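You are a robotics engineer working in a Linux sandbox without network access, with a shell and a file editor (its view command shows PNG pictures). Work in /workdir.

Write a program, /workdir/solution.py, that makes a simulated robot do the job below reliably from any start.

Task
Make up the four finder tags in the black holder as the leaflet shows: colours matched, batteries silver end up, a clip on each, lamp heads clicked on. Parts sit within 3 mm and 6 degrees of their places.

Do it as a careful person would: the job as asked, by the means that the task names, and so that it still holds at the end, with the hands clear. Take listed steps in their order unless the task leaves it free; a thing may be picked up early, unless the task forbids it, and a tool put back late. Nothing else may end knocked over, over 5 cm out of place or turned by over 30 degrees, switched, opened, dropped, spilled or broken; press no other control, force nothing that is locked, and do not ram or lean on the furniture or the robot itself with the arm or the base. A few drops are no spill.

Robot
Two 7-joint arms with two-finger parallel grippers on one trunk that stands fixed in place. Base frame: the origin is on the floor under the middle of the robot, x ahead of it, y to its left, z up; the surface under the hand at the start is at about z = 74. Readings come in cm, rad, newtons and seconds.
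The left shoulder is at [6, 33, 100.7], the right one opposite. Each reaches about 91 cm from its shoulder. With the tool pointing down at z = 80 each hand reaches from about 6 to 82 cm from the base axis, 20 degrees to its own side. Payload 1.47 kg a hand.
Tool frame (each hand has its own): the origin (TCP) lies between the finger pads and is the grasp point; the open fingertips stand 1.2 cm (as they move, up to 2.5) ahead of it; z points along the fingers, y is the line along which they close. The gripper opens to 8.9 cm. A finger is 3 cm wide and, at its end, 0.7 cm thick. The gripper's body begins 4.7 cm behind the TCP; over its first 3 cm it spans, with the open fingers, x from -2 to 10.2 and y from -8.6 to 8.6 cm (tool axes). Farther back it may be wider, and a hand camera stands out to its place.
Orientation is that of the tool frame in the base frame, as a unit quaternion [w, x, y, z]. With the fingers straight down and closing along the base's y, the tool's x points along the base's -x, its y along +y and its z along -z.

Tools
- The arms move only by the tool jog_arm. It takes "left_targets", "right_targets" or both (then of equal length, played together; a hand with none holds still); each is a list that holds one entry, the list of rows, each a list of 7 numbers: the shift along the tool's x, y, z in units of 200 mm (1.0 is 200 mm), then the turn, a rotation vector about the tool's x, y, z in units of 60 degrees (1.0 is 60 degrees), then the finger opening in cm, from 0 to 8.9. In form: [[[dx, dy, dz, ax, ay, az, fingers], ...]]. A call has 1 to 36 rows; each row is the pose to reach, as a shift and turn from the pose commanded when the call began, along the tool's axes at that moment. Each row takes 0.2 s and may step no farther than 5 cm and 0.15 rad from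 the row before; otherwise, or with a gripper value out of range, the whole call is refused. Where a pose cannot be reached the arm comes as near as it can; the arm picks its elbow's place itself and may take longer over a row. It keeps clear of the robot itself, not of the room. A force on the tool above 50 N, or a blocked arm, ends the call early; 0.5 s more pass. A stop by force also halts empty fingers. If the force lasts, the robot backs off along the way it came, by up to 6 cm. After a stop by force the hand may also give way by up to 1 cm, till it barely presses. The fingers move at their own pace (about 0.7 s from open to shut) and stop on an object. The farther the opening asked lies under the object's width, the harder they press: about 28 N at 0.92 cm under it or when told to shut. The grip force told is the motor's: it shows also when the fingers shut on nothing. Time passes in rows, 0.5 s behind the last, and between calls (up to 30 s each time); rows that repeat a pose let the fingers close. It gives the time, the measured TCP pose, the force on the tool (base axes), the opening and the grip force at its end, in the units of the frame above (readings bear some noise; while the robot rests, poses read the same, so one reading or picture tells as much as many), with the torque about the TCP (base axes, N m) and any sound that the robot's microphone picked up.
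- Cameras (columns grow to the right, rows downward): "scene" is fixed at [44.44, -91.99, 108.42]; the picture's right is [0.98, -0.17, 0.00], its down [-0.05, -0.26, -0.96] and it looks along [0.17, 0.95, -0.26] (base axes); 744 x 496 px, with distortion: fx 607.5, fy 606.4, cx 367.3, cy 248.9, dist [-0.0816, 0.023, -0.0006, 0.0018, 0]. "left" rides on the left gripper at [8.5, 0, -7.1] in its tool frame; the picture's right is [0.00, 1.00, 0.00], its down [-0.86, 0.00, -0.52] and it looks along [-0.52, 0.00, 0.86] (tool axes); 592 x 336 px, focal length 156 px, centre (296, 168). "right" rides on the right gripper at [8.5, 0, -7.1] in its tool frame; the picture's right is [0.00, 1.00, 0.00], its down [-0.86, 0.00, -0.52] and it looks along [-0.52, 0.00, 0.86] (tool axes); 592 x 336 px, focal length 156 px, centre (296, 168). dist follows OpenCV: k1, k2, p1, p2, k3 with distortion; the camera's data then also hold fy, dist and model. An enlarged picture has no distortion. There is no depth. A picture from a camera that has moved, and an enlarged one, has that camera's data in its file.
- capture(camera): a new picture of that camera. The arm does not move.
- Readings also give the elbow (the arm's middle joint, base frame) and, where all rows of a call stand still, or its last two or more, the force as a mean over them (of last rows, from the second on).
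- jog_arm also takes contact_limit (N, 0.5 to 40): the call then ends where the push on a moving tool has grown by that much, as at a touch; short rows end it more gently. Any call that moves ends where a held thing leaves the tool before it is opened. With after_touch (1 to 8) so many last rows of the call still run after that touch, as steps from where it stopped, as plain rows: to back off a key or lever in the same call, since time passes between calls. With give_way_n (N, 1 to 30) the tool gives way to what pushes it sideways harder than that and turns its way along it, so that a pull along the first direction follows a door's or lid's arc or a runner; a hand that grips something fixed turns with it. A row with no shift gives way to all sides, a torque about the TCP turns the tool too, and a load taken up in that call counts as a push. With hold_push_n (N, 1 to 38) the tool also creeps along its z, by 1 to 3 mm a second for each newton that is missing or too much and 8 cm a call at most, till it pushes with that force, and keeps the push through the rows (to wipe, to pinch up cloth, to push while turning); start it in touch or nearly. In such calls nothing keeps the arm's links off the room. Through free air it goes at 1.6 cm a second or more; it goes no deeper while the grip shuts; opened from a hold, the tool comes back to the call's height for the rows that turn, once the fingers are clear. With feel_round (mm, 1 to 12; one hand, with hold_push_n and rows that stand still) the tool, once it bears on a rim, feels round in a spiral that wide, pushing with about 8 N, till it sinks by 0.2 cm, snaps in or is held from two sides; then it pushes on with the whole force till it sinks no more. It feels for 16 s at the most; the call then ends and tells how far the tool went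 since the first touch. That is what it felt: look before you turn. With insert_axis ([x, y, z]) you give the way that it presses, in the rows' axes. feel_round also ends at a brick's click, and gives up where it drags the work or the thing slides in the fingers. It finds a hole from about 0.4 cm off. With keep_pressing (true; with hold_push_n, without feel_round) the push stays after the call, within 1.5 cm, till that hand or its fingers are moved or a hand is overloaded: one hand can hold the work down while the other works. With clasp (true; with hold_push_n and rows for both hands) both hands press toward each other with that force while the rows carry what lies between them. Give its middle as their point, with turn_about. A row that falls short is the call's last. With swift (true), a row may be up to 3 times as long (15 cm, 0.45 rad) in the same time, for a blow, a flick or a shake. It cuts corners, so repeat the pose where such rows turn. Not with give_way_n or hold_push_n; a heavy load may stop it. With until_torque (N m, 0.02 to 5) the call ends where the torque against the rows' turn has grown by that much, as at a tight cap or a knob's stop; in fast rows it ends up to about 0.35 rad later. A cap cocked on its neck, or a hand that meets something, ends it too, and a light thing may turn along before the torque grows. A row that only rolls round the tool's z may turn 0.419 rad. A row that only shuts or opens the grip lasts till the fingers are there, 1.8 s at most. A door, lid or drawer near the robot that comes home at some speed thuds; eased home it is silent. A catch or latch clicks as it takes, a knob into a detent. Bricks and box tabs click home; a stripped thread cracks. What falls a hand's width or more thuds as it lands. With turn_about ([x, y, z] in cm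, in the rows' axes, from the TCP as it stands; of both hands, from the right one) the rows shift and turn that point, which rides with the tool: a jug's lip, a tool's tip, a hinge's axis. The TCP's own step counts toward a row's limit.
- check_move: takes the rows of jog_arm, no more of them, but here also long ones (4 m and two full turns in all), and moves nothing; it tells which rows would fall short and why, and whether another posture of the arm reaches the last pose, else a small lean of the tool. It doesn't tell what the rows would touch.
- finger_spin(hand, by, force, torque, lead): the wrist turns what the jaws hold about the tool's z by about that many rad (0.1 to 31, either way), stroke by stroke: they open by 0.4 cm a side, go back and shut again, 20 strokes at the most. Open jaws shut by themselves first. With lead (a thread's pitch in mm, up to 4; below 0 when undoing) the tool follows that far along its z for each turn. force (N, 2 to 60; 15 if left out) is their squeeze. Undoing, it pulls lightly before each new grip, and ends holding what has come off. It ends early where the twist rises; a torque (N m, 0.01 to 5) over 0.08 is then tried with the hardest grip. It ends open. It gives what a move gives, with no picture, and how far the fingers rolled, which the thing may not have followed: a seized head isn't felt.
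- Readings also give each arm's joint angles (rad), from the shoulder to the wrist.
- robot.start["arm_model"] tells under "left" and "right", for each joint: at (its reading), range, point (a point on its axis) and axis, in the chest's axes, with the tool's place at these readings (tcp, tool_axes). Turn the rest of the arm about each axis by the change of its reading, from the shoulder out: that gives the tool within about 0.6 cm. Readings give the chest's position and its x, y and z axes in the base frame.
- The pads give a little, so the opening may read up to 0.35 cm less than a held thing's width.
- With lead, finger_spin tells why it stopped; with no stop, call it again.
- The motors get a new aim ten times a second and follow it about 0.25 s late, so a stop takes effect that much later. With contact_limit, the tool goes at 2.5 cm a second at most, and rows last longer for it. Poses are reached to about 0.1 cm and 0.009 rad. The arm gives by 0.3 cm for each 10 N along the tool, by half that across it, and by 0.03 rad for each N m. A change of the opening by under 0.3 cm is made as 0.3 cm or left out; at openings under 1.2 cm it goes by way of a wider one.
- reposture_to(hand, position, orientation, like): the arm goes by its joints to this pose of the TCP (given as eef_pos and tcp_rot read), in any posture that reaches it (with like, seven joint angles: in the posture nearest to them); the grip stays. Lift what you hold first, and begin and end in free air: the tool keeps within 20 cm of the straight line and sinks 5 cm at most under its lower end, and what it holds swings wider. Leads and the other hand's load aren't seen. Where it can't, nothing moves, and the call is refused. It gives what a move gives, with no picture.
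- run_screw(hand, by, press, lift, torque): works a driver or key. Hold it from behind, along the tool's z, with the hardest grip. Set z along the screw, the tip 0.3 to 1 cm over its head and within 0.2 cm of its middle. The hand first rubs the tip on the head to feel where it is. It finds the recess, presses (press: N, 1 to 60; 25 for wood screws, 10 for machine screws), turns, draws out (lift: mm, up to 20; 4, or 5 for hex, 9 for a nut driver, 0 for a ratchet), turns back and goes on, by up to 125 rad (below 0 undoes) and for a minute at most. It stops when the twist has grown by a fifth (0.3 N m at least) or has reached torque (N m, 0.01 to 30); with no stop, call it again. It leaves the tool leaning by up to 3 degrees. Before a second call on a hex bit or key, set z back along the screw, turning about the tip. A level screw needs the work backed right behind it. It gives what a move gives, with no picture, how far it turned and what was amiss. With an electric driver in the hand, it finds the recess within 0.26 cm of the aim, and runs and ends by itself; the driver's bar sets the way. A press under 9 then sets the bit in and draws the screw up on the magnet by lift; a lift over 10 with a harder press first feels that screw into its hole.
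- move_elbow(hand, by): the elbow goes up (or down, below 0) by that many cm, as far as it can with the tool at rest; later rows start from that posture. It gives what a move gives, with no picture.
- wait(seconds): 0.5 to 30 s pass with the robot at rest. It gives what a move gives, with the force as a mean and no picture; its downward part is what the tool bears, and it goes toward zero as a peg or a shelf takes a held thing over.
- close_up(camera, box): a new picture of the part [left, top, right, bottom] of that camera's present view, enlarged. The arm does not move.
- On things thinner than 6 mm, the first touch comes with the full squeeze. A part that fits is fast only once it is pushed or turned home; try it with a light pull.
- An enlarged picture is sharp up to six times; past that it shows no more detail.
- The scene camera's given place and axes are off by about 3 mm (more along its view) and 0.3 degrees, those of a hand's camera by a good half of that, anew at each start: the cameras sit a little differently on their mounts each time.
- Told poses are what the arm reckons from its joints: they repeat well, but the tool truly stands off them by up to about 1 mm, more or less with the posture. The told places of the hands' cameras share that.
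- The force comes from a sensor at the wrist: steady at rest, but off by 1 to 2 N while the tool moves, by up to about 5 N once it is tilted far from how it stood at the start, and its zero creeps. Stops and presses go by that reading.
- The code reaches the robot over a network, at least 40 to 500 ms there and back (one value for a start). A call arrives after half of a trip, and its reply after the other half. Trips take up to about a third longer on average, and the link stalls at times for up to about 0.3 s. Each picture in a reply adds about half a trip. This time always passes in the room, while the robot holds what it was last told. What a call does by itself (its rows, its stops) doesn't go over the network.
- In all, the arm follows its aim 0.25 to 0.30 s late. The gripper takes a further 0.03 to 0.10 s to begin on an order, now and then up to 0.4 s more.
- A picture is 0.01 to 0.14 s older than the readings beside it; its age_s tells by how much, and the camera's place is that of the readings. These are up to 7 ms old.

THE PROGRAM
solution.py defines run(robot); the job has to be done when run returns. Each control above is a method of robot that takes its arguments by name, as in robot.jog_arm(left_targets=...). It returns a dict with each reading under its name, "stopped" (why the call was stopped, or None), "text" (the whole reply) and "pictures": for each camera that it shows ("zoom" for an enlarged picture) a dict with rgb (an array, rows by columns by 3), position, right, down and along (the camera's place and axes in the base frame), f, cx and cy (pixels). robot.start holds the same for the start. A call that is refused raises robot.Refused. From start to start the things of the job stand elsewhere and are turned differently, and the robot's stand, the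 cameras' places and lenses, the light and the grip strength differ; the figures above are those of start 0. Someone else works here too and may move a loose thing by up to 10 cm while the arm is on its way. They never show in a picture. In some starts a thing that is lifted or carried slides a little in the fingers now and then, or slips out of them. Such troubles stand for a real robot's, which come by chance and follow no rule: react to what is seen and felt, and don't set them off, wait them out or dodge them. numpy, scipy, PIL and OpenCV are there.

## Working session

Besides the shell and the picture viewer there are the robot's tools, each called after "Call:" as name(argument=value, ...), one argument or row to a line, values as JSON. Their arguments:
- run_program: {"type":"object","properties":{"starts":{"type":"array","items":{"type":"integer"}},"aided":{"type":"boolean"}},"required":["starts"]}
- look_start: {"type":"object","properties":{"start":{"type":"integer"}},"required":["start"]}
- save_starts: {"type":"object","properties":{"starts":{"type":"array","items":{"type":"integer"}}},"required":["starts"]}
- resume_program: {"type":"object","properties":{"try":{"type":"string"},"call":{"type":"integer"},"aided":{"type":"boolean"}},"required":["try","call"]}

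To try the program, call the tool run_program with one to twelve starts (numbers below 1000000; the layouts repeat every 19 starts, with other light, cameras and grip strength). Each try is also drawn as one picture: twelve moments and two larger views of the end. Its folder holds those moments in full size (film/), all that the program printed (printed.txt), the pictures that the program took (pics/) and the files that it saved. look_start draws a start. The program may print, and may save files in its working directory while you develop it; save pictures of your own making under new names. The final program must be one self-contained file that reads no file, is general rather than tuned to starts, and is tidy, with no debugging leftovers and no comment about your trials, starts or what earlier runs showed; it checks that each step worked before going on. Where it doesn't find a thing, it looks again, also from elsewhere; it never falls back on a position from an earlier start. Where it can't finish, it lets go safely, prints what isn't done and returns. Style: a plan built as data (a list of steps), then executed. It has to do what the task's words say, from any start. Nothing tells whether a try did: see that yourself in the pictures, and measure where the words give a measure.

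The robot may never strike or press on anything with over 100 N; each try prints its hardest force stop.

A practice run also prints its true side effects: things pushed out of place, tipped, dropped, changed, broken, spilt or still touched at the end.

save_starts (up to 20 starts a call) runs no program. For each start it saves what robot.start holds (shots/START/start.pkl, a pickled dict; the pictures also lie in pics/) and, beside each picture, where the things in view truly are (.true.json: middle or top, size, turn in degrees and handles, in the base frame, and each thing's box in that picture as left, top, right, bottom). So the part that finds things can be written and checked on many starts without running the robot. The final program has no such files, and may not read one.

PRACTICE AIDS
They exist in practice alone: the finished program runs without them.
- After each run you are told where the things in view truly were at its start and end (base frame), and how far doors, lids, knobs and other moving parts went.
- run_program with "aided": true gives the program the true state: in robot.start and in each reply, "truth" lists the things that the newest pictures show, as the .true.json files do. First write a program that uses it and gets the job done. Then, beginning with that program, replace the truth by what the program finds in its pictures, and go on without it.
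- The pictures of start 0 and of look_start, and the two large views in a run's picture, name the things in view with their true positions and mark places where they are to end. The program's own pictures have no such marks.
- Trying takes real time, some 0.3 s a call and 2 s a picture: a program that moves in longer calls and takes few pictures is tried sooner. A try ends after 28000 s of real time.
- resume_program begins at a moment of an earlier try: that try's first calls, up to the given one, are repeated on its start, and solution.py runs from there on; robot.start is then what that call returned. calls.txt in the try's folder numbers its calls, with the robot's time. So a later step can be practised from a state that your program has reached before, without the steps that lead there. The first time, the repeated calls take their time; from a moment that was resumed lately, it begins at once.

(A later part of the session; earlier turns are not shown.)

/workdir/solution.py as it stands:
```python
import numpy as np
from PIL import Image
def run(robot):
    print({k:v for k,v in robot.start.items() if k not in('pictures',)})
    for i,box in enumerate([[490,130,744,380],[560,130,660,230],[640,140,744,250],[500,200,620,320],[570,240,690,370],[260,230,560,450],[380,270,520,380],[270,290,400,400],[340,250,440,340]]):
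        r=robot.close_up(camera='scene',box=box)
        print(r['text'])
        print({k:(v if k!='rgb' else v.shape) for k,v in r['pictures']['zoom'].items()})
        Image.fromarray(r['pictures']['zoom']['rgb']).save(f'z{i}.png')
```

View /workdir/tmp/m0.png

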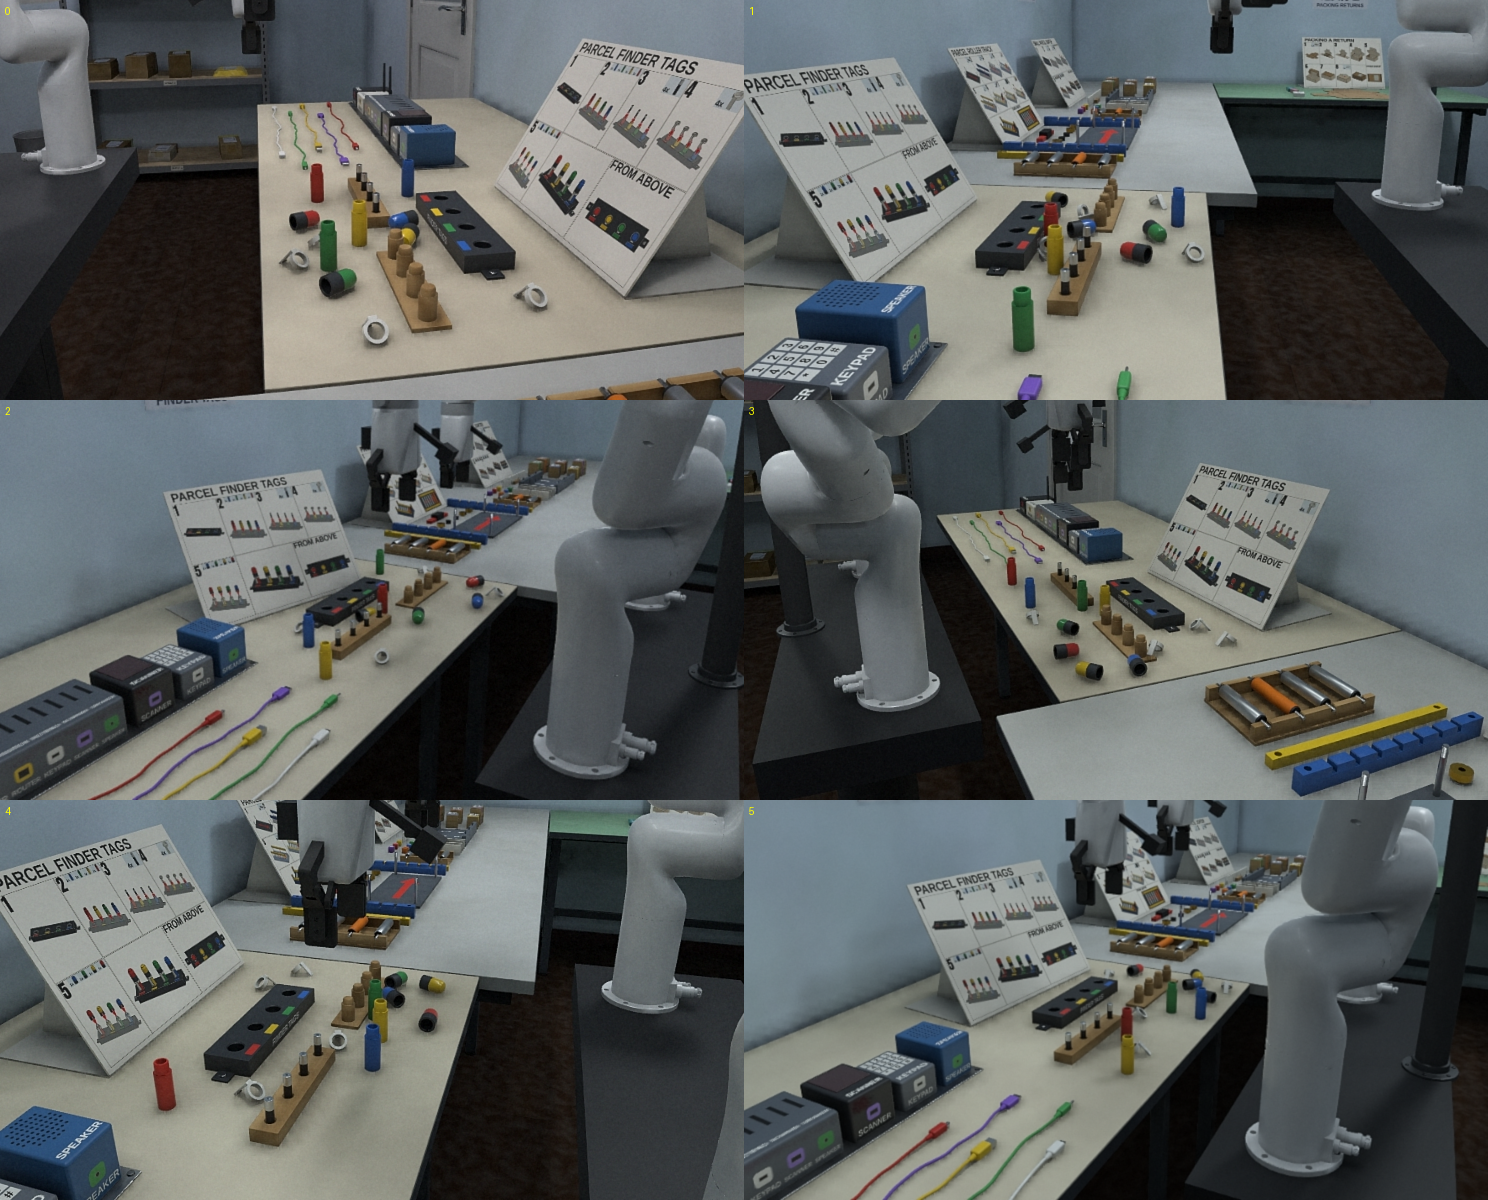

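View /workdir/tmp/m1.png

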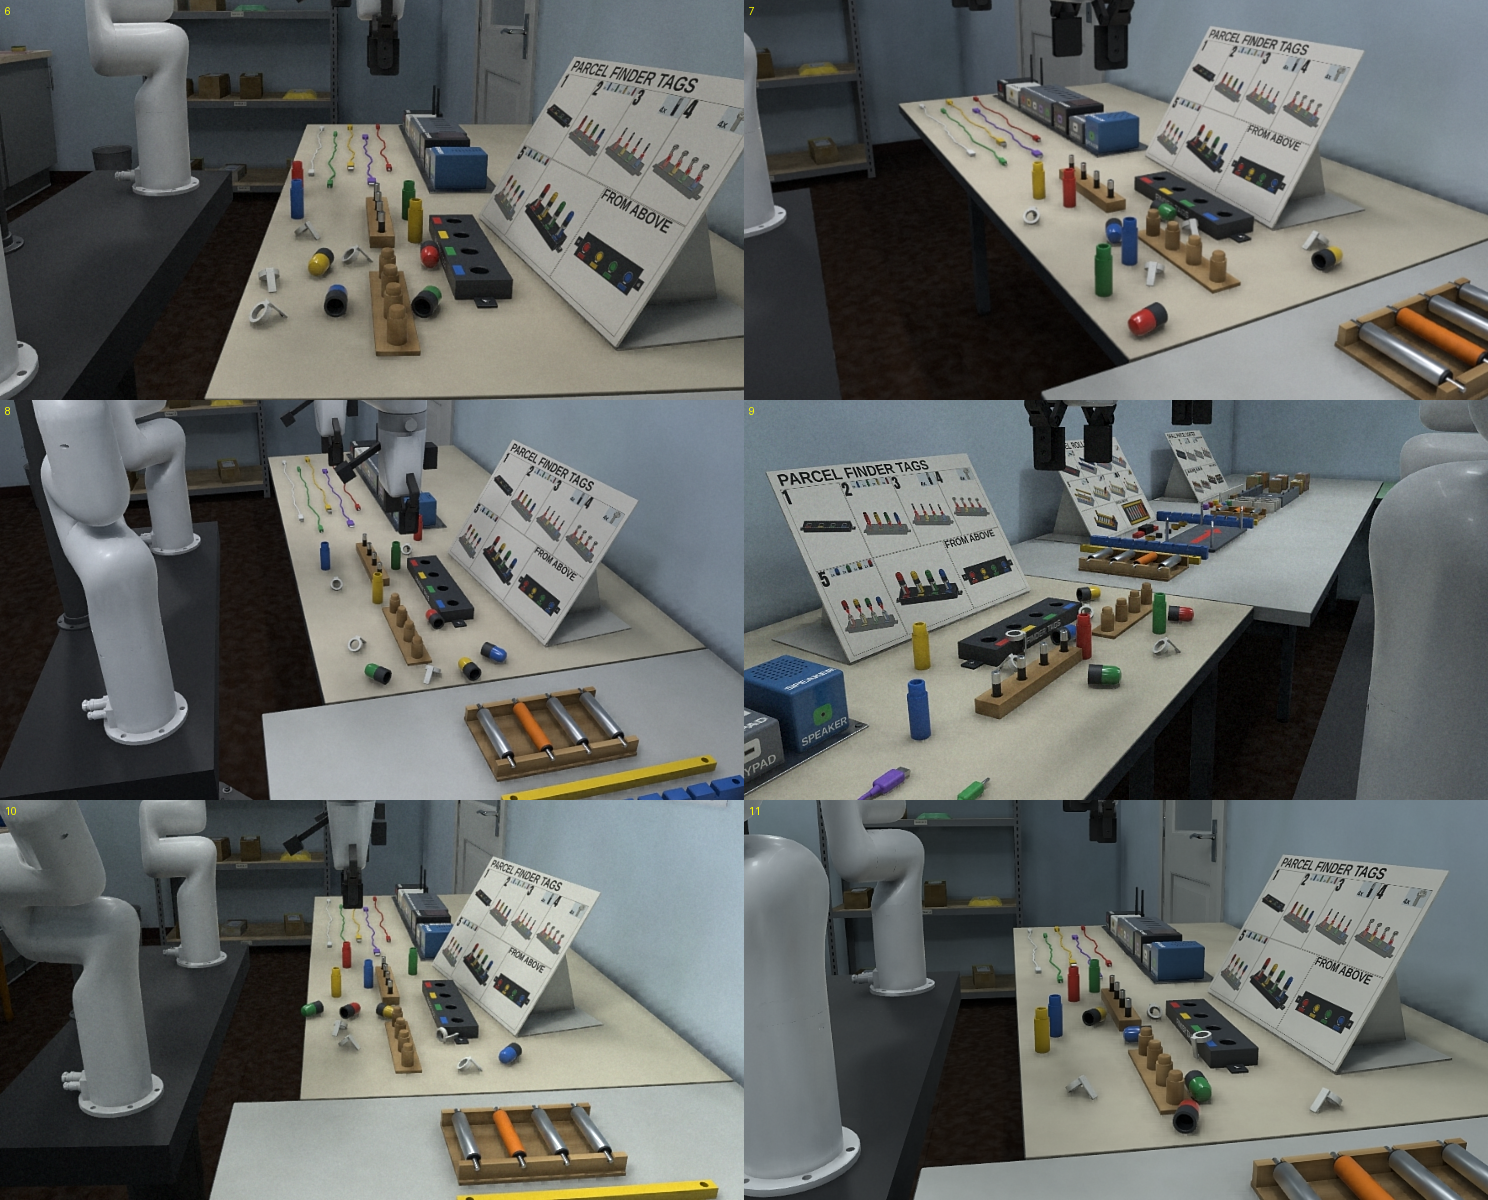

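View /workdir/tmp/m2.png

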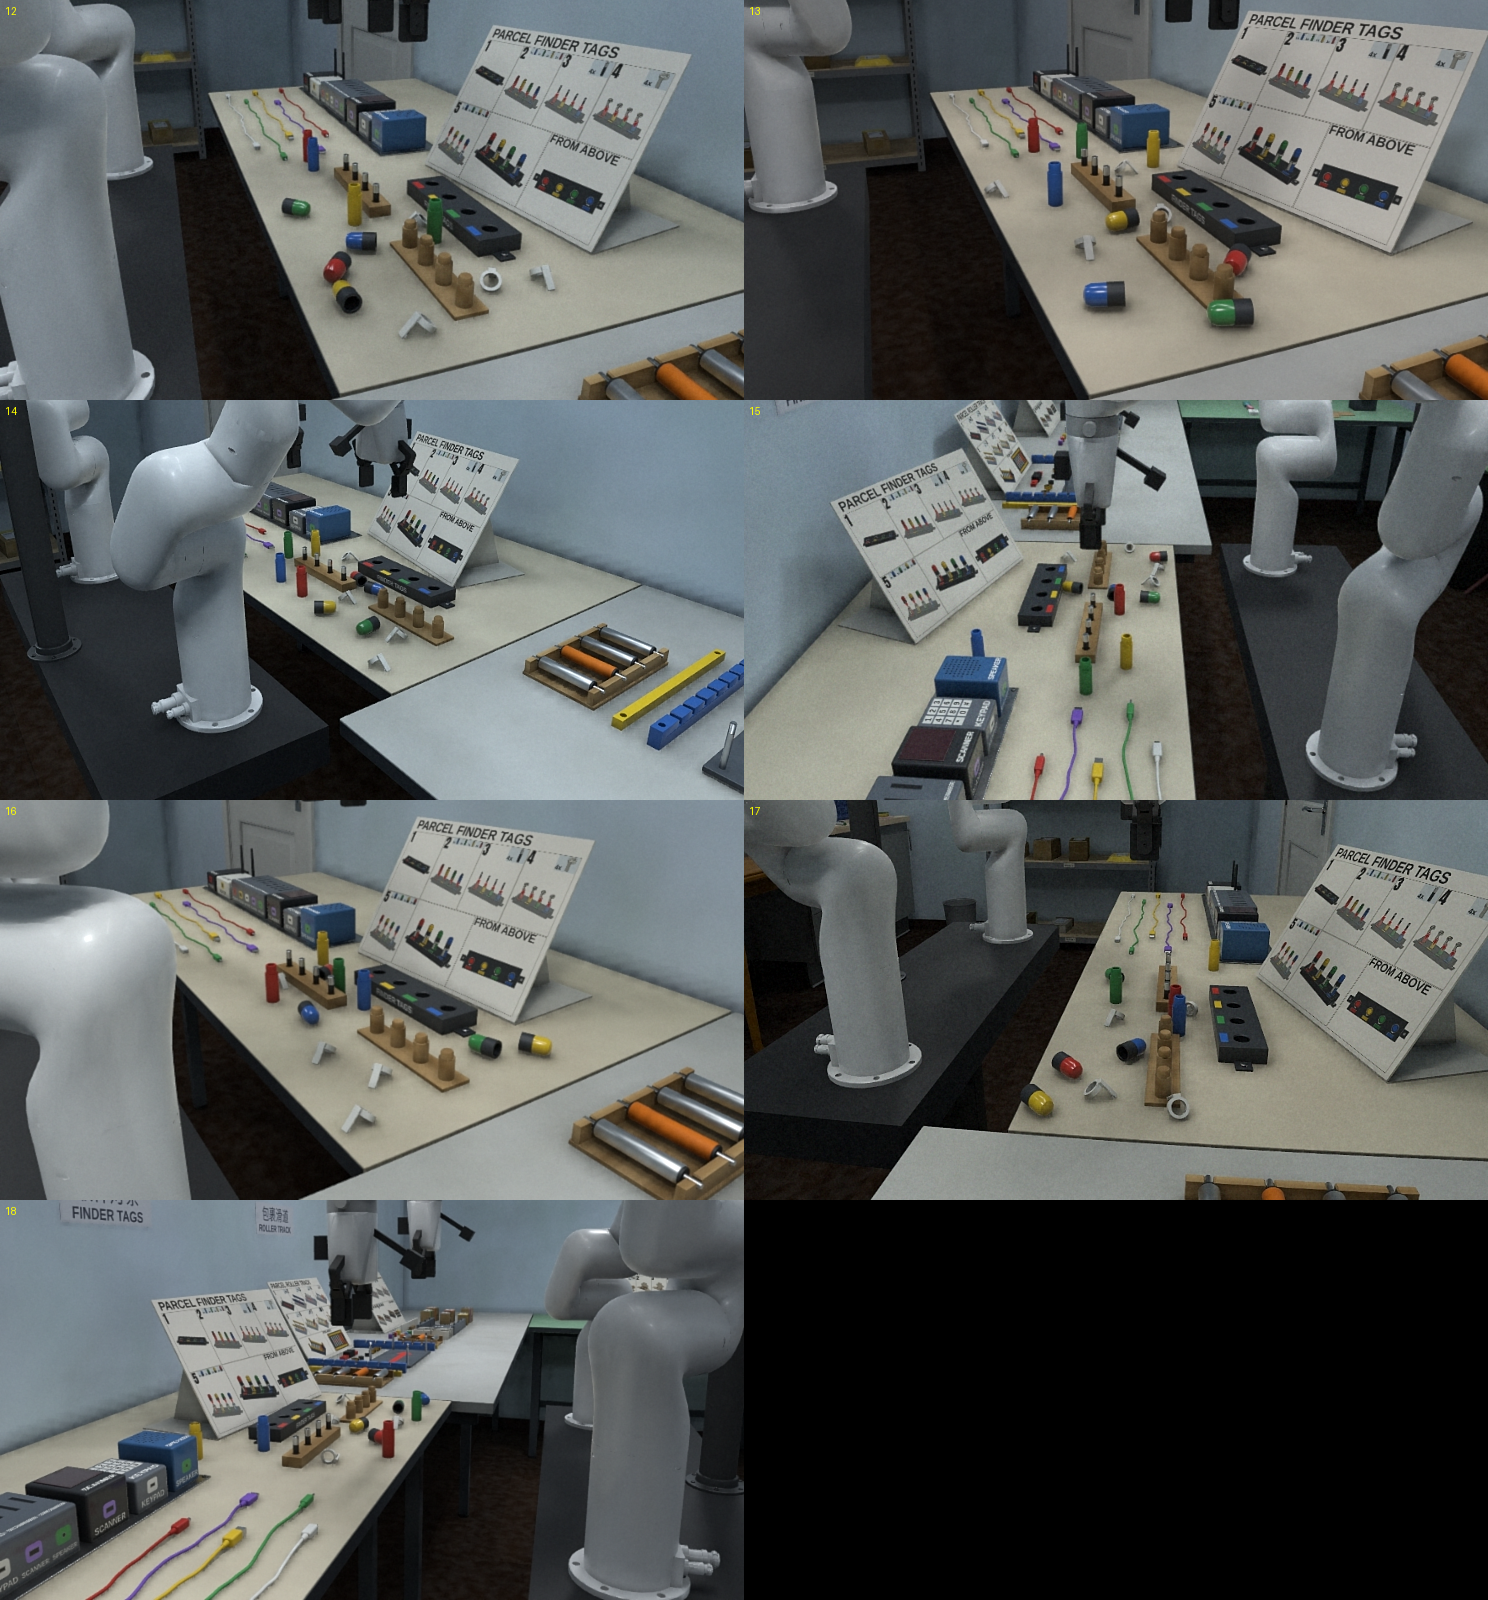

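```bash
cd /workdir; cat > tmp/t.py <<'EOF'
import json,glob,numpy as np
import matplotlib
EOF
python3 tmp/t.py; pip list 2>/dev/null; which gcc g++ cc
cat > tmp/t.py <<'EOF'
import json,glob,numpy as np
for s in range(19):
    T={}
    for c in ('scene','left','right'):
        for t in json.load(open(f'shots/{s}/pics/000_{c}.true.json'))['things']:
            T[(t['name'],tuple(t['centre']))]=t
    print('==',s,len(T))
    for n in sorted(set(k[0] for k in T)):
        print('  ',n,[ (*t['centre'],int(t['yaw']),t['tilt']) for k,t in T.items() if k[0]==n], set(tuple(t['size']) for k,t in T.items() if k[0]==n))
EOF
python3 tmp/t.py
```

```text
== 0 16
   battery [(61.1, 8.3, 76.7, -90, 0), (61.1, 3.1, 76.7, -90, 0), (61.1, -2.1, 76.7, -90, 0), (61.1, -7.3, 76.7, -90, 0)] {(1.0, 1.0, 4.4)}
   lamp head [(50.4, -7.2, 75.3, 26, 92), (63.7, -16.3, 75.3, -120, 92), (52.8, -27.7, 75.3, 33, 92), (64.5, -10.3, 75.3, -158, 92)] {(2.6, 2.6, 4.2)}
   parcel clip [(52.0, -15.2, 74.4, 47, 42), (54.8, -38.1, 74.4, -170, 42), (73.7, -34.4, 74.4, -156, 42), (47.8, -20.2, 74.4, -129, 42)] {(2.6, 2.9, 3.1)}
   tag barrel [(53.3, 4.1, 77.2, -170, 0), (57.3, -14.7, 77.2, 84, 0), (52.2, -21.5, 77.2, 20, 0), (68.9, 4.3, 77.2, -70, 0)] {(2.2, 2.2, 6.4)}
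== 1 16
   battery [(61.1, 18.3, 76.7, -90, 0), (61.1, 13.1, 76.7, -90, 0), (61.1, 7.9, 76.7, -90, 0), (61.1, 2.7, 76.7, -90, 0)] {(1.0, 1.0, 4.4)}
   lamp head [(54.4, 2.4, 75.3, -28, 92), (71.0, -22.6, 75.3, -40, 92), (52.0, -6.4, 75.3, 119, 92), (63.3, -6.8, 75.3, -139, 92)] {(2.6, 2.6, 4.2)}
   parcel clip [(66.5, 2.7, 75.2, 27, 90), (46.6, 0.8, 74.4, 28, 42), (52.3, -23.9, 74.4, -144, 43), (63.5, -14.4, 75.7, 43, 111)] {(2.6, 2.9, 3.1)}
   tag barrel [(67.2, -1.9, 77.2, -130, 0), (64.4, 8.0, 77.2, -5, 0), (63.6, 27.8, 77.2, 99, 0), (48.8, -13.7, 77.2, 130, 0)] {(2.2, 2.2, 6.4)}
== 2 16
   battery [(51.1, 23.3, 76.7, -90, 0), (51.1, 18.1, 76.7, -90, 0), (51.1, 12.9, 76.7, -90, 0), (51.1, 7.7, 76.7, -90, 0)] {(1.0, 1.0, 4.4)}
   lamp head [(42.5, -24.0, 75.3, 60, 92), (54.7, 6.5, 75.2, -31, 92), (44.9, 2.4, 75.3, 114, 92), (37.3, -11.7, 75.3, 108, 92)] {(2.6, 2.6, 4.2)}
   parcel clip [(42.9, 21.4, 74.4, 20, 42), (62.4, 17.9, 74.4, -31, 42), (36.1, -20.1, 74.4, 100, 42), (56.8, -26.3, 74.4, -132, 42)] {(2.6, 2.9, 3.1)}
   tag barrel [(53.7, 1.5, 77.2, 35, 0), (48.2, 31.8, 77.2, -41, 0), (67.0, -21.6, 77.2, -87, 0), (57.8, 23.0, 77.2, 132, 0)] {(2.2, 2.2, 6.4)}
== 3 16
   battery [(46.1, 8.3, 76.7, -90, 0), (46.1, 3.1, 76.7, -90, 0), (46.1, -2.1, 76.7, -90, 0), (46.1, -7.3, 76.7, -90, 0)] {(1.0, 1.0, 4.4)}
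   lamp head [(34.5, -30.9, 75.3, 0, 92), (35.3, -39.3, 75.3, 127, 92), (37.9, -20.7, 75.3, 114, 92), (43.4, -40.2, 75.3, 81, 92)] {(2.6, 2.6, 4.2)}
   parcel clip [(63.1, -36.9, 74.4, -89, 42), (49.0, -35.7, 74.6, -49, 52), (33.5, -13.1, 74.4, -2, 42), (62.0, -29.5, 74.4, 63, 43)] {(2.6, 2.9, 3.1)}
   tag barrel [(35.2, 11.3, 77.2, 30, 0), (48.0, -15.4, 77.2, 164, 0), (44.8, -10.6, 77.2, 37, 0), (35.2, -4.8, 77.2, -169, 0)] {(2.2, 2.2, 6.4)}
== 4 16
   battery [(51.1, 18.3, 76.7, -90, 0), (51.1, 13.1, 76.7, -90, 0), (51.1, 7.9, 76.7, -90, 0), (51.1, 2.7, 76.7, -90, 0)] {(1.0, 1.0, 4.4)}
   lamp head [(38.8, -13.0, 75.3, -89, 92), (40.6, -26.0, 75.3, 161, 92), (47.1, -26.4, 75.3, -112, 92), (46.4, -19.4, 75.3, -133, 92)] {(2.6, 2.6, 4.2)}
   parcel clip [(56.8, 12.4, 74.4, 82, 42), (69.0, -19.3, 74.4, -43, 42), (50.4, -3.5, 74.4, 21, 42), (65.3, -26.7, 74.4, -89, 42)] {(2.6, 2.9, 3.1)}
   tag barrel [(65.6, 17.2, 77.2, 119, 0), (44.9, -6.7, 77.2, 152, 0), (47.5, -13.3, 77.2, -163, 0), (43.9, 1.2, 77.2, -12, 0)] {(2.2, 2.2, 6.4)}
== 5 16
   battery [(46.1, 23.3, 76.7, -90, 0), (46.1, 18.1, 76.7, -90, 0), (46.1, 12.9, 76.7, -90, 0), (46.1, 7.7, 76.7, -90, 0)] {(1.0, 1.0, 4.4)}
   lamp head [(55.1, -23.8, 75.3, -102, 92), (40.0, -25.4, 75.3, 125, 92), (34.3, -14.0, 75.3, -16, 92), (39.2, -20.0, 75.3, -130, 92)] {(2.6, 2.6, 4.2)}
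   parcel clip [(43.3, 1.4, 74.4, 109, 42), (36.0, 16.2, 74.4, -70, 42), (59.7, -18.0, 74.4, -168, 42), (32.0, -22.2, 74.4, -167, 42)] {(2.6, 2.9, 3.1)}
   tag barrel [(40.4, 12.1, 77.2, 89, 0), (35.0, 23.1, 77.2, -152, 0), (38.4, -4.9, 77.2, -129, 0), (32.0, -4.4, 77.2, 1, 0)] {(2.2, 2.2, 6.4)}
== 6 16
   battery [(46.1, 18.3, 76.7, -90, 0), (46.1, 13.1, 76.7, -90, 0), (46.1, 7.9, 76.7, -90, 0), (46.1, 2.7, 76.7, -90, 0)] {(1.0, 1.0, 4.4)}
   lamp head [(52.1, -5.2, 75.3, -96, 92), (37.6, -7.6, 75.3, -106, 92), (50.2, -18.5, 75.3, 65, 92), (39.9, -18.0, 75.3, 87, 92)] {(2.6, 2.6, 4.2)}
   parcel clip [(42.5, -4.5, 74.4, 100, 42), (31.6, -11.9, 74.4, 15, 42), (32.5, -20.8, 74.4, 118, 42), (35.1, 5.4, 74.4, 58, 42)] {(2.6, 2.9, 3.1)}
   tag barrel [(31.9, 27.8, 77.2, 158, 0), (51.1, 3.6, 77.2, 143, 0), (51.1, 13.9, 77.2, -82, 0), (32.9, 14.8, 77.2, -175, 0)] {(2.2, 2.2, 6.4)}
== 7 16
   battery [(61.1, 28.3, 76.7, -90, 0), (61.1, 23.1, 76.7, -90, 0), (61.1, 17.9, 76.7, -90, 0), (61.1, 12.7, 76.7, -90, 0)] {(1.0, 1.0, 4.4)}
   lamp head [(47.7, -21.2, 75.3, -166, 92), (77.0, -19.6, 75.3, 10, 92), (66.4, 4.5, 75.3, -82, 92), (55.7, 1.3, 75.3, -116, 92)] {(2.6, 2.6, 4.2)}
   parcel clip [(79.8, -14.4, 74.4, -91, 42), (54.5, -11.5, 74.4, -43, 42), (47.8, 13.4, 74.4, 145, 42), (66.9, -2.3, 74.4, -14, 42)] {(2.6, 2.9, 3.1)}
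   tag barrel [(55.4, 16.6, 77.2, 89, 0), (52.3, 22.6, 77.2, 73, 0), (47.3, -11.9, 77.2, -54, 0), (54.1, -6.1, 77.2, 119, 0)] {(2.2, 2.2, 6.4)}
== 8 16
   battery [(51.1, 18.3, 76.7, -90, 0), (51.1, 13.1, 76.7, -90, 0), (51.1, 7.9, 76.7, -90, 0), (51.1, 2.7, 76.7, -90, 0)] {(1.0, 1.0, 4.4)}
   lamp head [(57.5, -16.0, 75.3, 49, 92), (58.3, -32.6, 75.3, 98, 92), (42.9, -30.6, 75.3, 129, 92), (64.2, -29.6, 75.3, -53, 92)] {(2.6, 2.6, 4.2)}
   parcel clip [(61.1, 16.3, 74.4, 153, 42), (41.7, -20.8, 74.4, 136, 42), (41.6, 2.7, 74.4, 177, 42), (51.8, -32.2, 74.4, -40, 42)] {(2.6, 2.9, 3.1)}
   tag barrel [(65.5, 23.0, 77.2, -23, 0), (48.8, -5.4, 77.2, 175, 0), (56.2, 8.7, 77.2, -77, 0), (40.7, 12.0, 77.2, -153, 0)] {(2.2, 2.2, 6.4)}
== 9 16
   battery [(51.1, 23.3, 76.7, -90, 0), (51.1, 18.1, 76.7, -90, 0), (51.1, 12.9, 76.7, -90, 0), (51.1, 7.7, 76.7, -90, 0)] {(1.0, 1.0, 4.4)}
   lamp head [(42.7, -16.4, 75.3, -163, 92), (62.2, -20.2, 75.3, -121, 92), (42.9, 11.2, 75.3, -158, 92), (55.1, 0.4, 75.3, -100, 92)] {(2.6, 2.6, 4.2)}
   parcel clip [(56.2, 13.4, 74.4, 102, 42), (57.8, -11.0, 74.4, 24, 43), (39.6, -1.9, 74.4, -46, 42), (59.0, 8.1, 75.8, -42, 0)] {(2.6, 2.9, 3.1)}
   tag barrel [(49.7, 4.5, 77.2, 86, 0), (67.8, 18.0, 77.2, -160, 0), (43.9, -9.8, 77.2, -88, 0), (54.8, 32.3, 77.2, -29, 0)] {(2.2, 2.2, 6.4)}
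== 10 16
   battery [(51.1, 18.3, 76.7, -90, 0), (51.1, 13.1, 76.7, -90, 0), (51.1, 7.9, 76.7, -90, 0), (51.1, 2.7, 76.7, -90, 0)] {(1.0, 1.0, 4.4)}
   lamp head [(42.6, -4.1, 75.3, 49, 92), (49.9, -5.6, 75.3, -46, 92), (34.7, -3.4, 75.3, -143, 92), (68.7, -25.1, 75.3, -135, 92)] {(2.6, 2.6, 4.2)}
   parcel clip [(59.7, -16.2, 75.2, -63, 91), (40.0, -11.7, 74.4, -26, 42), (41.7, -18.2, 74.4, 60, 42), (61.3, -28.0, 74.4, 82, 42)] {(2.6, 2.9, 3.1)}
   tag barrel [(42.7, 25.4, 77.2, -136, 0), (39.8, 6.6, 77.2, 121, 0), (58.1, 19.4, 77.2, 155, 0), (47.1, 11.4, 77.2, 132, 0)] {(2.2, 2.2, 6.4)}
== 11 16
   battery [(46.1, 18.3, 76.7, -90, 0), (46.1, 13.1, 76.7, -90, 0), (46.1, 7.9, 76.7, -90, 0), (46.1, 2.7, 76.7, -90, 0)] {(1.0, 1.0, 4.4)}
   lamp head [(46.2, -31.0, 75.3, 65, 92), (41.3, 5.8, 75.3, 137, 93), (49.6, -24.4, 75.3, -90, 92), (46.1, -4.5, 75.3, 170, 92)] {(2.6, 2.6, 4.2)}
   parcel clip [(53.9, -11.8, 75.8, -73, 9), (35.8, -21.4, 74.4, 46, 42), (51.3, 7.4, 74.4, -175, 43), (63.1, -29.9, 74.4, -69, 43)] {(2.6, 2.9, 3.1)}
   tag barrel [(39.1, 19.5, 77.2, -77, 0), (31.9, -5.8, 77.2, -112, 0), (43.7, 25.1, 77.2, -95, 0), (34.3, 0.6, 77.2, 15, 0)] {(2.2, 2.2, 6.4)}
== 12 16
   battery [(46.1, 13.3, 76.7, -90, 0), (46.1, 8.1, 76.7, -90, 0), (46.1, 2.9, 76.7, -90, 0), (46.1, -2.3, 76.7, -90, 0)] {(1.0, 1.0, 4.4)}
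   lamp head [(34.3, -19.6, 75.3, -129, 92), (33.6, -25.9, 75.3, 93, 92), (34.0, 0.7, 75.3, -40, 92), (39.7, -13.5, 75.3, 154, 92)] {(2.6, 2.6, 4.2)}
   parcel clip [(49.8, -9.5, 74.4, -109, 42), (39.2, -33.8, 74.4, -88, 42), (51.7, -28.0, 74.4, 143, 42), (58.2, -29.6, 74.4, -5, 42)] {(2.6, 2.9, 3.1)}
   tag barrel [(42.1, 25.8, 77.2, 83, 0), (41.5, -5.3, 77.2, -7, 0), (50.3, -14.7, 77.2, 122, 0), (41.7, 20.3, 77.2, 59, 0)] {(2.2, 2.2, 6.4)}
== 13 16
   battery [(51.1, 28.3, 76.7, -90, 0), (51.1, 23.1, 76.7, -90, 0), (51.1, 17.9, 76.7, -90, 0), (51.1, 12.7, 76.7, -90, 0)] {(1.0, 1.0, 4.4)}
   lamp head [(56.2, -10.4, 75.3, -136, 92), (48.5, 5.5, 75.3, -173, 92), (49.7, -19.8, 75.3, 160, 92), (39.6, -12.2, 75.3, 160, 92)] {(2.6, 2.6, 4.2)}
   parcel clip [(35.6, 24.0, 74.4, 35, 42), (58.2, 27.3, 74.4, 61, 42), (41.9, -0.1, 74.4, -7, 43), (54.6, 6.4, 74.4, 170, 42)] {(2.6, 2.9, 3.1)}
   tag barrel [(46.8, 45.6, 77.2, -162, 0), (64.0, 29.1, 77.2, -164, 0), (54.1, 38.6, 77.2, 95, 0), (42.9, 17.2, 77.2, -76, 0)] {(2.2, 2.2, 6.4)}
== 14 16
   battery [(46.1, 8.3, 76.7, -90, 0), (46.1, 3.1, 76.7, -90, 0), (46.1, -2.1, 76.7, -90, 0), (46.1, -7.3, 76.7, -90, 0)] {(1.0, 1.0, 4.4)}
   lamp head [(49.8, -7.1, 75.3, 79, 92), (36.2, -15.3, 75.3, -32, 92), (37.6, -26.8, 75.3, -173, 92), (49.2, -14.3, 75.3, -72, 92)] {(2.6, 2.6, 4.2)}
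   parcel clip [(40.1, -32.2, 74.4, -106, 42), (56.6, 5.2, 74.4, 56, 42), (42.6, -13.6, 74.4, 18, 42), (31.9, -37.7, 74.4, 10, 42)] {(2.6, 2.9, 3.1)}
   tag barrel [(37.0, -5.4, 77.2, 113, 0), (52.0, 13.0, 77.2, 6, 0), (46.3, 16.3, 77.2, -117, 0), (37.3, 4.1, 77.2, -171, 0)] {(2.2, 2.2, 6.4)}
== 15 16
   battery [(46.1, 8.3, 76.7, -90, 0), (46.1, 3.1, 76.7, -90, 0), (46.1, -2.1, 76.7, -90, 0), (46.1, -7.3, 76.7, -90, 0)] {(1.0, 1.0, 4.4)}
   lamp head [(32.6, -34.4, 75.3, 8, 92), (51.5, -17.0, 75.3, -17, 92), (34.5, -13.3, 75.3, 175, 92), (42.3, -15.3, 75.3, -91, 92)] {(2.6, 2.6, 4.2)}
   parcel clip [(32.8, -28.1, 74.4, 147, 42), (54.3, -33.8, 74.4, -109, 42), (39.7, -40.7, 74.4, 3, 42), (34.5, -21.2, 74.4, 75, 42)] {(2.6, 2.9, 3.1)}
   tag barrel [(40.8, -8.2, 77.2, 69, 0), (38.8, 11.0, 77.2, 180, 0), (45.2, 18.7, 77.2, -167, 0), (65.0, 11.1, 77.2, -40, 0)] {(2.2, 2.2, 6.4)}
== 16 16
   battery [(46.1, 23.3, 76.7, -90, 0), (46.1, 18.1, 76.7, -90, 0), (46.1, 12.9, 76.7, -90, 0), (46.1, 7.7, 76.7, -90, 0)] {(1.0, 1.0, 4.4)}
   lamp head [(50.8, 18.3, 75.3, 29, 92), (61.1, -22.2, 75.3, -60, 92), (55.0, -18.4, 75.3, 103, 92), (40.0, 3.7, 75.3, -100, 92)] {(2.6, 2.6, 4.2)}
   parcel clip [(42.5, 19.4, 74.4, 3, 43), (39.1, -16.7, 74.4, -60, 42), (36.1, -7.8, 74.4, -61, 42), (32.0, -23.5, 74.4, -83, 42)] {(2.6, 2.9, 3.1)}
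   tag barrel [(38.5, 14.0, 77.2, 71, 0), (54.3, 25.5, 77.2, 119, 0), (49.1, 10.4, 77.2, -80, 0), (49.6, 3.3, 77.2, -10, 0)] {(2.2, 2.2, 6.4)}
== 17 16
   battery [(46.1, 8.3, 76.7, -90, 0), (46.1, 3.1, 76.7, -90, 0), (46.1, -2.1, 76.7, -90, 0), (46.1, -7.3, 76.7, -90, 0)] {(1.0, 1.0, 4.4)}
   lamp head [(33.4, -31.8, 75.3, -43, 92), (31.3, -40.6, 75.3, -44, 92), (35.6, 4.7, 75.3, 124, 92), (41.6, -25.6, 75.3, 51, 92)] {(2.6, 2.6, 4.2)}
   parcel clip [(38.3, -36.8, 74.4, 94, 43), (47.7, -39.1, 74.6, -162, 52), (50.7, -9.3, 75.2, -34, 90), (37.6, -14.4, 74.4, -31, 42)] {(2.6, 2.9, 3.1)}
   tag barrel [(47.5, -13.3, 77.2, -178, 0), (55.5, 14.1, 77.2, -121, 0), (37.1, -5.6, 77.2, -87, 0), (48.1, -17.6, 77.2, 41, 0)] {(2.2, 2.2, 6.4)}
== 18 16
   battery [(56.1, 8.3, 76.7, -90, 0), (56.1, 3.1, 76.7, -90, 0), (56.1, -2.1, 76.7, -90, 0), (56.1, -7.3, 76.7, -90, 0)] {(1.0, 1.0, 4.4)}
   lamp head [(45.6, -6.8, 75.3, 146, 92), (52.1, -13.4, 75.3, 73, 92), (48.3, -31.3, 75.3, -80, 92), (44.4, -39.6, 75.3, 121, 92)] {(2.6, 2.6, 4.2)}
   parcel clip [(45.5, -18.6, 74.4, -178, 42), (51.0, 5.3, 75.2, -169, 90), (62.6, -35.0, 74.4, -55, 42), (58.5, -15.5, 74.4, 176, 42)] {(2.6, 2.9, 3.1)}
   tag barrel [(42.2, 0.0, 77.2, 102, 0), (73.7, 11.3, 77.2, -77, 0), (42.8, -25.1, 77.2, -8, 0), (64.7, 3.3, 77.2, -165, 0)] {(2.2, 2.2, 6.4)}Traceback (most recent call last):
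  File "/workdir/tmp/t.py", line 2, in <module>
    import matplotlib
ModuleNotFoundError: No module named 'matplotlib'
which: no gcc in (/usr/local/sbin:/usr/local/bin:/usr/sbin:/usr/bin:/sbin:/bin)
which: no g++ in (/usr/local/sbin:/usr/local/bin:/usr/sbin:/usr/bin:/sbin:/bin)
which: no cc in (/usr/local/sbin:/usr/local/bin:/usr/sbin:/usr/bin:/sbin:/bin)
```

```bash
cd /workdir; python3 -c "
import numpy, scipy, cv2, PIL; print(numpy.__version__, scipy.__version__, cv2.__version__, PIL.__version__)"
mkdir -p dev; cat > dev/xlib.py <<'EOF'
import numpy as np, time, pickle
from scipy.spatial.transform import Rotation as Rot
from PIL import Image
def q2R(q): return Rot.from_quat([q[1],q[2],q[3],q[0]]).as_matrix()
def rv(v): return Rot.from_rotvec(v).as_matrix()
DOWN=np.array([[-1,0,0],[0,1,0],[0,0,-1.]])
def ori(yaw=0,tilt=0):
    return rv([0,0,np.radians(yaw)])@DOWN@rv([0,np.radians(tilt),0])
CAM=np.array([8.5,0,-7.1])
class X:
    def __init__(s,robot):
        s.r=robot; s.last=robot.start; s.n=0; s.log=[]
        s.cmd={h:(np.array(s.last[h+'_eef_pos']),q2R(s.last[h+'_tcp_rot'])) for h in('left','right')}
        s.w={h:8.9 for h in ('left','right')}
    def pose(s,h): return np.array(s.last[h+'_eef_pos']),q2R(s.last[h+'_tcp_rot'])
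    def sync(s,h): s.cmd[h]=s.pose(h)
    def go(s,h,p=None,R=None,w=None,step=3.,hold=1,**kw):
        p0,R0=s.cmd[h]
        p=p0 if p is None else np.array(p,float); R=R0 if R is None else R
        if w is not None: s.w[h]=w
        v=Rot.from_matrix(R0.T@R).as_rotvec()
        n=int(max(1,np.ceil(np.linalg.norm(p-p0)/step),np.ceil(np.linalg.norm(v)/.13)))
        P=[(p0+(p-p0)*k/n,R0@rv(v*k/n)) for k in range(1,n+1)]+[(p,R)]*hold
        while P:
            c,P=P[:36],P[36:]
            p0,R0=s.cmd[h]
            rows=[[*(R0.T@(a-p0)/20),*(Rot.from_matrix(R0.T@b).as_rotvec()/np.radians(60)),s.w[h]] for a,b in c]
            t=time.time()
            s.last=s.r.jog_arm(**{h+'_targets':[[list(map(float,x)) for x in rows]]},**kw)
            s.cmd[h]=c[-1]
            pm,Rm=s.pose(h)
            print('go',h,np.round(c[-1][0],2),'err',np.round(pm-c[-1][0],2),np.round(np.degrees(Rot.from_matrix(Rm@c[-1][1].T).as_rotvec()),2),'F',s.last[h+'_contact_force'],'w',s.last[h+'_opening'],'q',s.last[h+'_joint angles'],'stop',s.last['stopped'],list(s.last.get('pictures',{})),'t',s.last['time'],'rt %.1f'%(time.time()-t))
            if s.last['stopped']: s.sync(h); break
        return s.last
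    def shot(s,cam,box=None,name=None):
        t=time.time()
        r=s.r.capture(camera=cam) if box is None else s.r.close_up(camera=cam,box=[float(b) for b in box])
        pic=dict(list(r['pictures'].values())[0])
        pic['truth']=r.get('truth'); pic['read']={k:v for k,v in s.last.items() if k not in('pictures','text','truth','arm_model')}
        name=name or 'p%03d'%s.n; s.n+=1
        pickle.dump(pic,open(name+'.pkl','wb')); Image.fromarray(pic['rgb']).save(name+'.png')
        print('shot',name,cam,pic['rgb'].shape,pic['f'],'rt %.1f'%(time.time()-t))
        return pic
    def campix(s,h,P):
        p,R=s.pose(h); q=R.T@(np.array(P)-p)-CAM
        d=q@np.array([-0.5165,0,0.8563])
        return 296+156*q[1]/d,168+156*(q@np.array([-0.8563,0,-0.5165]))/d
    def zoom(s,h,P,z=6,name=None):
        u,v=s.campix(h,P); a,b=296/z,168/z
        u=np.clip(u,a,592-a); v=np.clip(v,b,336-b)
        return s.shot(h,[u-a,v-b,u+a,v+b],name)
    def zscene(s,P,z=6,name=None):
        c=s.r.start['pictures']['scene']; q=np.array(P)-c['position']; d=q@c['along']
        u,v=c['cx']+c['f']*(q@c['right'])/d,c['cy']+c['f']*(q@c['down'])/d; a,b=372/z,248/z
        u=np.clip(u,a,744-a); v=np.clip(v,b,496-b)
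        return s.shot('scene',[u-a,v-b,u+a,v+b],name)
EOF
cat > dev/e1.py <<'EOF'
def run(robot):
    x=X(robot)
    r=x.go('right',[50,-12,92],ori(0))
    print(r['text']); print(list(r.keys()))
    x.shot('right',name='wide')
    x.zscene([50,-12,99],2,'grip_a')
    x.go('right',[50,-12,92],ori(70))
    x.zscene([50,-12,99],2,'grip_b')
    x.go('right',w=2.6,hold=4)
    x.zscene([50,-12,97],2.5,'grip_c')
    x.shot('right',name='wide26')
    x.go('right',[50,-12,92],ori(-20))
    x.zscene([48,-12,100],2,'grip_d')
    x.go('right',[48,-1,84],ori(0),w=8.9)
    x.shot('right',name='wide2')
    x.zoom('right',[41.9,-.1,75],4,'clip1')
    x.zoom('right',[48.5,5.5,75],4,'head1')
    t=time.time(); r=robot.wait(seconds=0.5); print(time.time()-t,r['text'])
    t=time.time(); r=robot.check_move(right_targets=[[[0,0,-.2,0,0,0,8],[0,0,-.2,0,0,2.5,8],[-3,0,-.2,0,0,2.5,8]]]); print(time.time()-t,{k:v for k,v in r.items()})
EOF
cat dev/xlib.py dev/e1.py > solution.py
```

```text
2.3.5 1.16.1 4.12.0 12.3.0
```

Call:
run_program(
  starts=[13],
  aided=true,
)

```text
start 13: the program ran to its end; ended at 16 s after 16 calls; force stops 0; side effects: none; picture: runs/003_start13/film.png
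truly, at the start (base frame, cm): tag barrel middle [46.8, 45.6, 77.2], turned -162.0 degrees; battery middle [51.1, 28.3, 76.7], turned -90.0 degrees; parcel clip middle [35.6, 24.0, 74.4], turned 35.0 degrees; tag barrel middle [64.0, 29.1, 77.2], turned -164.0 degrees; battery middle [51.1, 23.1, 76.7], turned -90.0 degrees; parcel clip middle [58.2, 27.3, 74.4], turned 61.0 degrees; tag barrel middle [54.1, 38.6, 77.2], turned 95.0 degrees; battery middle [51.1, 17.9, 76.7], turned -90.0 degrees; parcel clip middle [41.9, -0.1, 74.4], turned -7.0 degrees; tag barrel middle [42.9, 17.2, 77.2], turned -76.0 degrees; battery middle [51.1, 12.7, 76.7], turned -90.0 degrees; parcel clip middle [54.6, 6.4, 74.4], turned 170.0 degrees; lamp head middle [56.2, -10.4, 75.3], turned -136.0 degrees; lamp head middle [48.5, 5.5, 75.3], turned -173.0 degrees; lamp head middle [49.7, -19.8, 75.3], turned 160.0 degrees; lamp head middle [39.6, -12.2, 75.3], turned 160.0 degrees
truly, at the end (base frame, cm): tag barrel middle [46.8, 45.6, 77.2], turned -162.0 degrees; battery middle [51.1, 28.3, 76.7], turned -90.0 degrees; parcel clip middle [35.6, 24.0, 74.4], turned 35.0 degrees; tag barrel middle [64.0, 29.1, 77.2], turned -164.0 degrees; battery middle [51.1, 23.1, 76.7], turned -90.0 degrees; parcel clip middle [58.2, 27.3, 74.4], turned 61.0 degrees; tag barrel middle [54.1, 38.6, 77.2], turned 95.0 degrees; battery middle [51.1, 17.9, 76.7], turned -90.0 degrees; parcel clip middle [41.9, -0.1, 74.4], turned -7.0 degrees; tag barrel middle [42.9, 17.2, 77.2], turned -76.0 degrees; battery middle [51.1, 12.7, 76.7], turned -90.0 degrees; parcel clip middle [54.6, 6.4, 74.4], turned 170.0 degrees; lamp head middle [56.2, -10.4, 75.3], turned -136.0 degrees; lamp head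 middle [48.5, 5.5, 75.3], turned -173.0 degrees; lamp head middle [49.7, -19.8, 75.3], turned 160.0 degrees; lamp head middle [39.6, -12.2, 75.3], turned 160.0 degrees
0], [0.0, 0.0, 1.0]]
0.4717140197753906 {'stopped': None, 'text': 'right hand would fall short: row 3 (row 3: the arm is stretched; short by 38.4 cm and 0.0 rad; no clear posture reaches the last pose from here)', 'right hand would fall short': 'row 3 (row 3: the arm is stretched; short by 38.4 cm and 0.0 rad; no clear posture reaches the last pose from here)', 'truth': [{'name': 'tag barrel', 'centre': [46.8, 45.6, 77.2], 'size': [2.2, 2.2, 6.4], 'yaw': -162.0, 'tilt': 0, 'foot_top_z': [74.0, 80.4]}, {'name': 'battery', 'centre': [51.1, 28.3, 76.7], 'size': [1.0, 1.0, 4.4], 'yaw': -90.0, 'tilt': 0, 'foot_top_z': [74.5, 78.9]}, {'name': 'parcel clip', 'centre': [35.6, 24.0, 74.4], 'size': [2.6, 2.9, 3.1], 'yaw': 35.0, 'tilt': 42, 'foot_top_z': [72.2, 76.5]}, {'name': 'tag barrel', 'centre': [64.0, 29.1, 77.2], 'size': [2.2, 2.2, 6.4], 'yaw': -164.0, 'tilt': 0, 'foot_top_z': [74.0, 80.4]}, {'name': 'battery', 'centre': [51.1, 23.1, 76.7], 'size': [1.0, 1.0, 4.4], 'yaw': -90.0, 'tilt': 0, 'foot_top_z': [74.5, 78.9]}, {'name': 'parcel clip', 'centre': [58.2, 27.3, 74.4], 'size': [2.6, 2.9, 3.1], 'yaw': 61.0, 'tilt': 42, 'foot_top_z': [72.2, 76.5]}, {'name': 'tag barrel', 'centre': [54.1, 38.6, 77.2], 'size': [2.2, 2.2, 6.4], 'yaw': 95.0, 'tilt': 0, 'foot_top_z': [74.0, 80.4]}, {'name': 'battery', 'centre': [51.1, 17.9, 76.7], 'size': [1.0, 1.0, 4.4], 'yaw': -90.0, 'tilt': 0, 'foot_top_z': [74.5, 78.9]}, {'name': 'parcel clip', 'centre': [41.9, -0.1, 74.4], 'size': [2.6, 2.9, 3.1], 'yaw': -7.0, 'tilt': 43, 'foot_top_z': [72.2, 76.5]}, {'name': 'tag barrel', 'centre': [42.9, 17.2, 77.2], 'size': [2.2, 2.2, 6.4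], 'yaw': -76.0, 'tilt': 0, 'foot_top_z': [74.0, 80.4]}, {'name': 'battery', 'centre': [51.1, 12.7, 76.7], 'size': [1.0, 1.0, 4.4], 'yaw': -90.0, 'tilt': 0, 'foot_top_z': [74.5, 78.9]}, {'name': 'parcel clip', 'centre': [54.6, 6.4, 74.4], 'size': [2.6, 2.9, 3.1], 'yaw': 170.0, 'tilt': 42, 'foot_top_z': [72.2, 76.5]}, {'name': 'lamp head', 'centre': [56.2, -10.4, 75.3], 'size': [2.6, 2.6, 4.2], 'yaw': -136.0, 'tilt': 92, 'foot_top_z': [73.9, 76.6]}, {'name': 'lamp head', 'centre': [48.5, 5.5, 75.3], 'size': [2.6, 2.6, 4.2], 'yaw': -173.0, 'tilt': 92, 'foot_top_z': [73.9, 76.6]}, {'name': 'lamp head', 'centre': [49.7, -19.8, 75.3], 'size': [2.6, 2.6, 4.2], 'yaw': 160.0, 'tilt': 92, 'foot_top_z': [73.9, 76.6]}, {'name': 'lamp head', 'centre': [39.6, -12.2, 75.3], 'size': [2.6, 2.6, 4.2], 'yaw': 160.0, 'tilt': 92, 'foot_top_z': [73.9, 76.6]}], 'pictures': {}}
```

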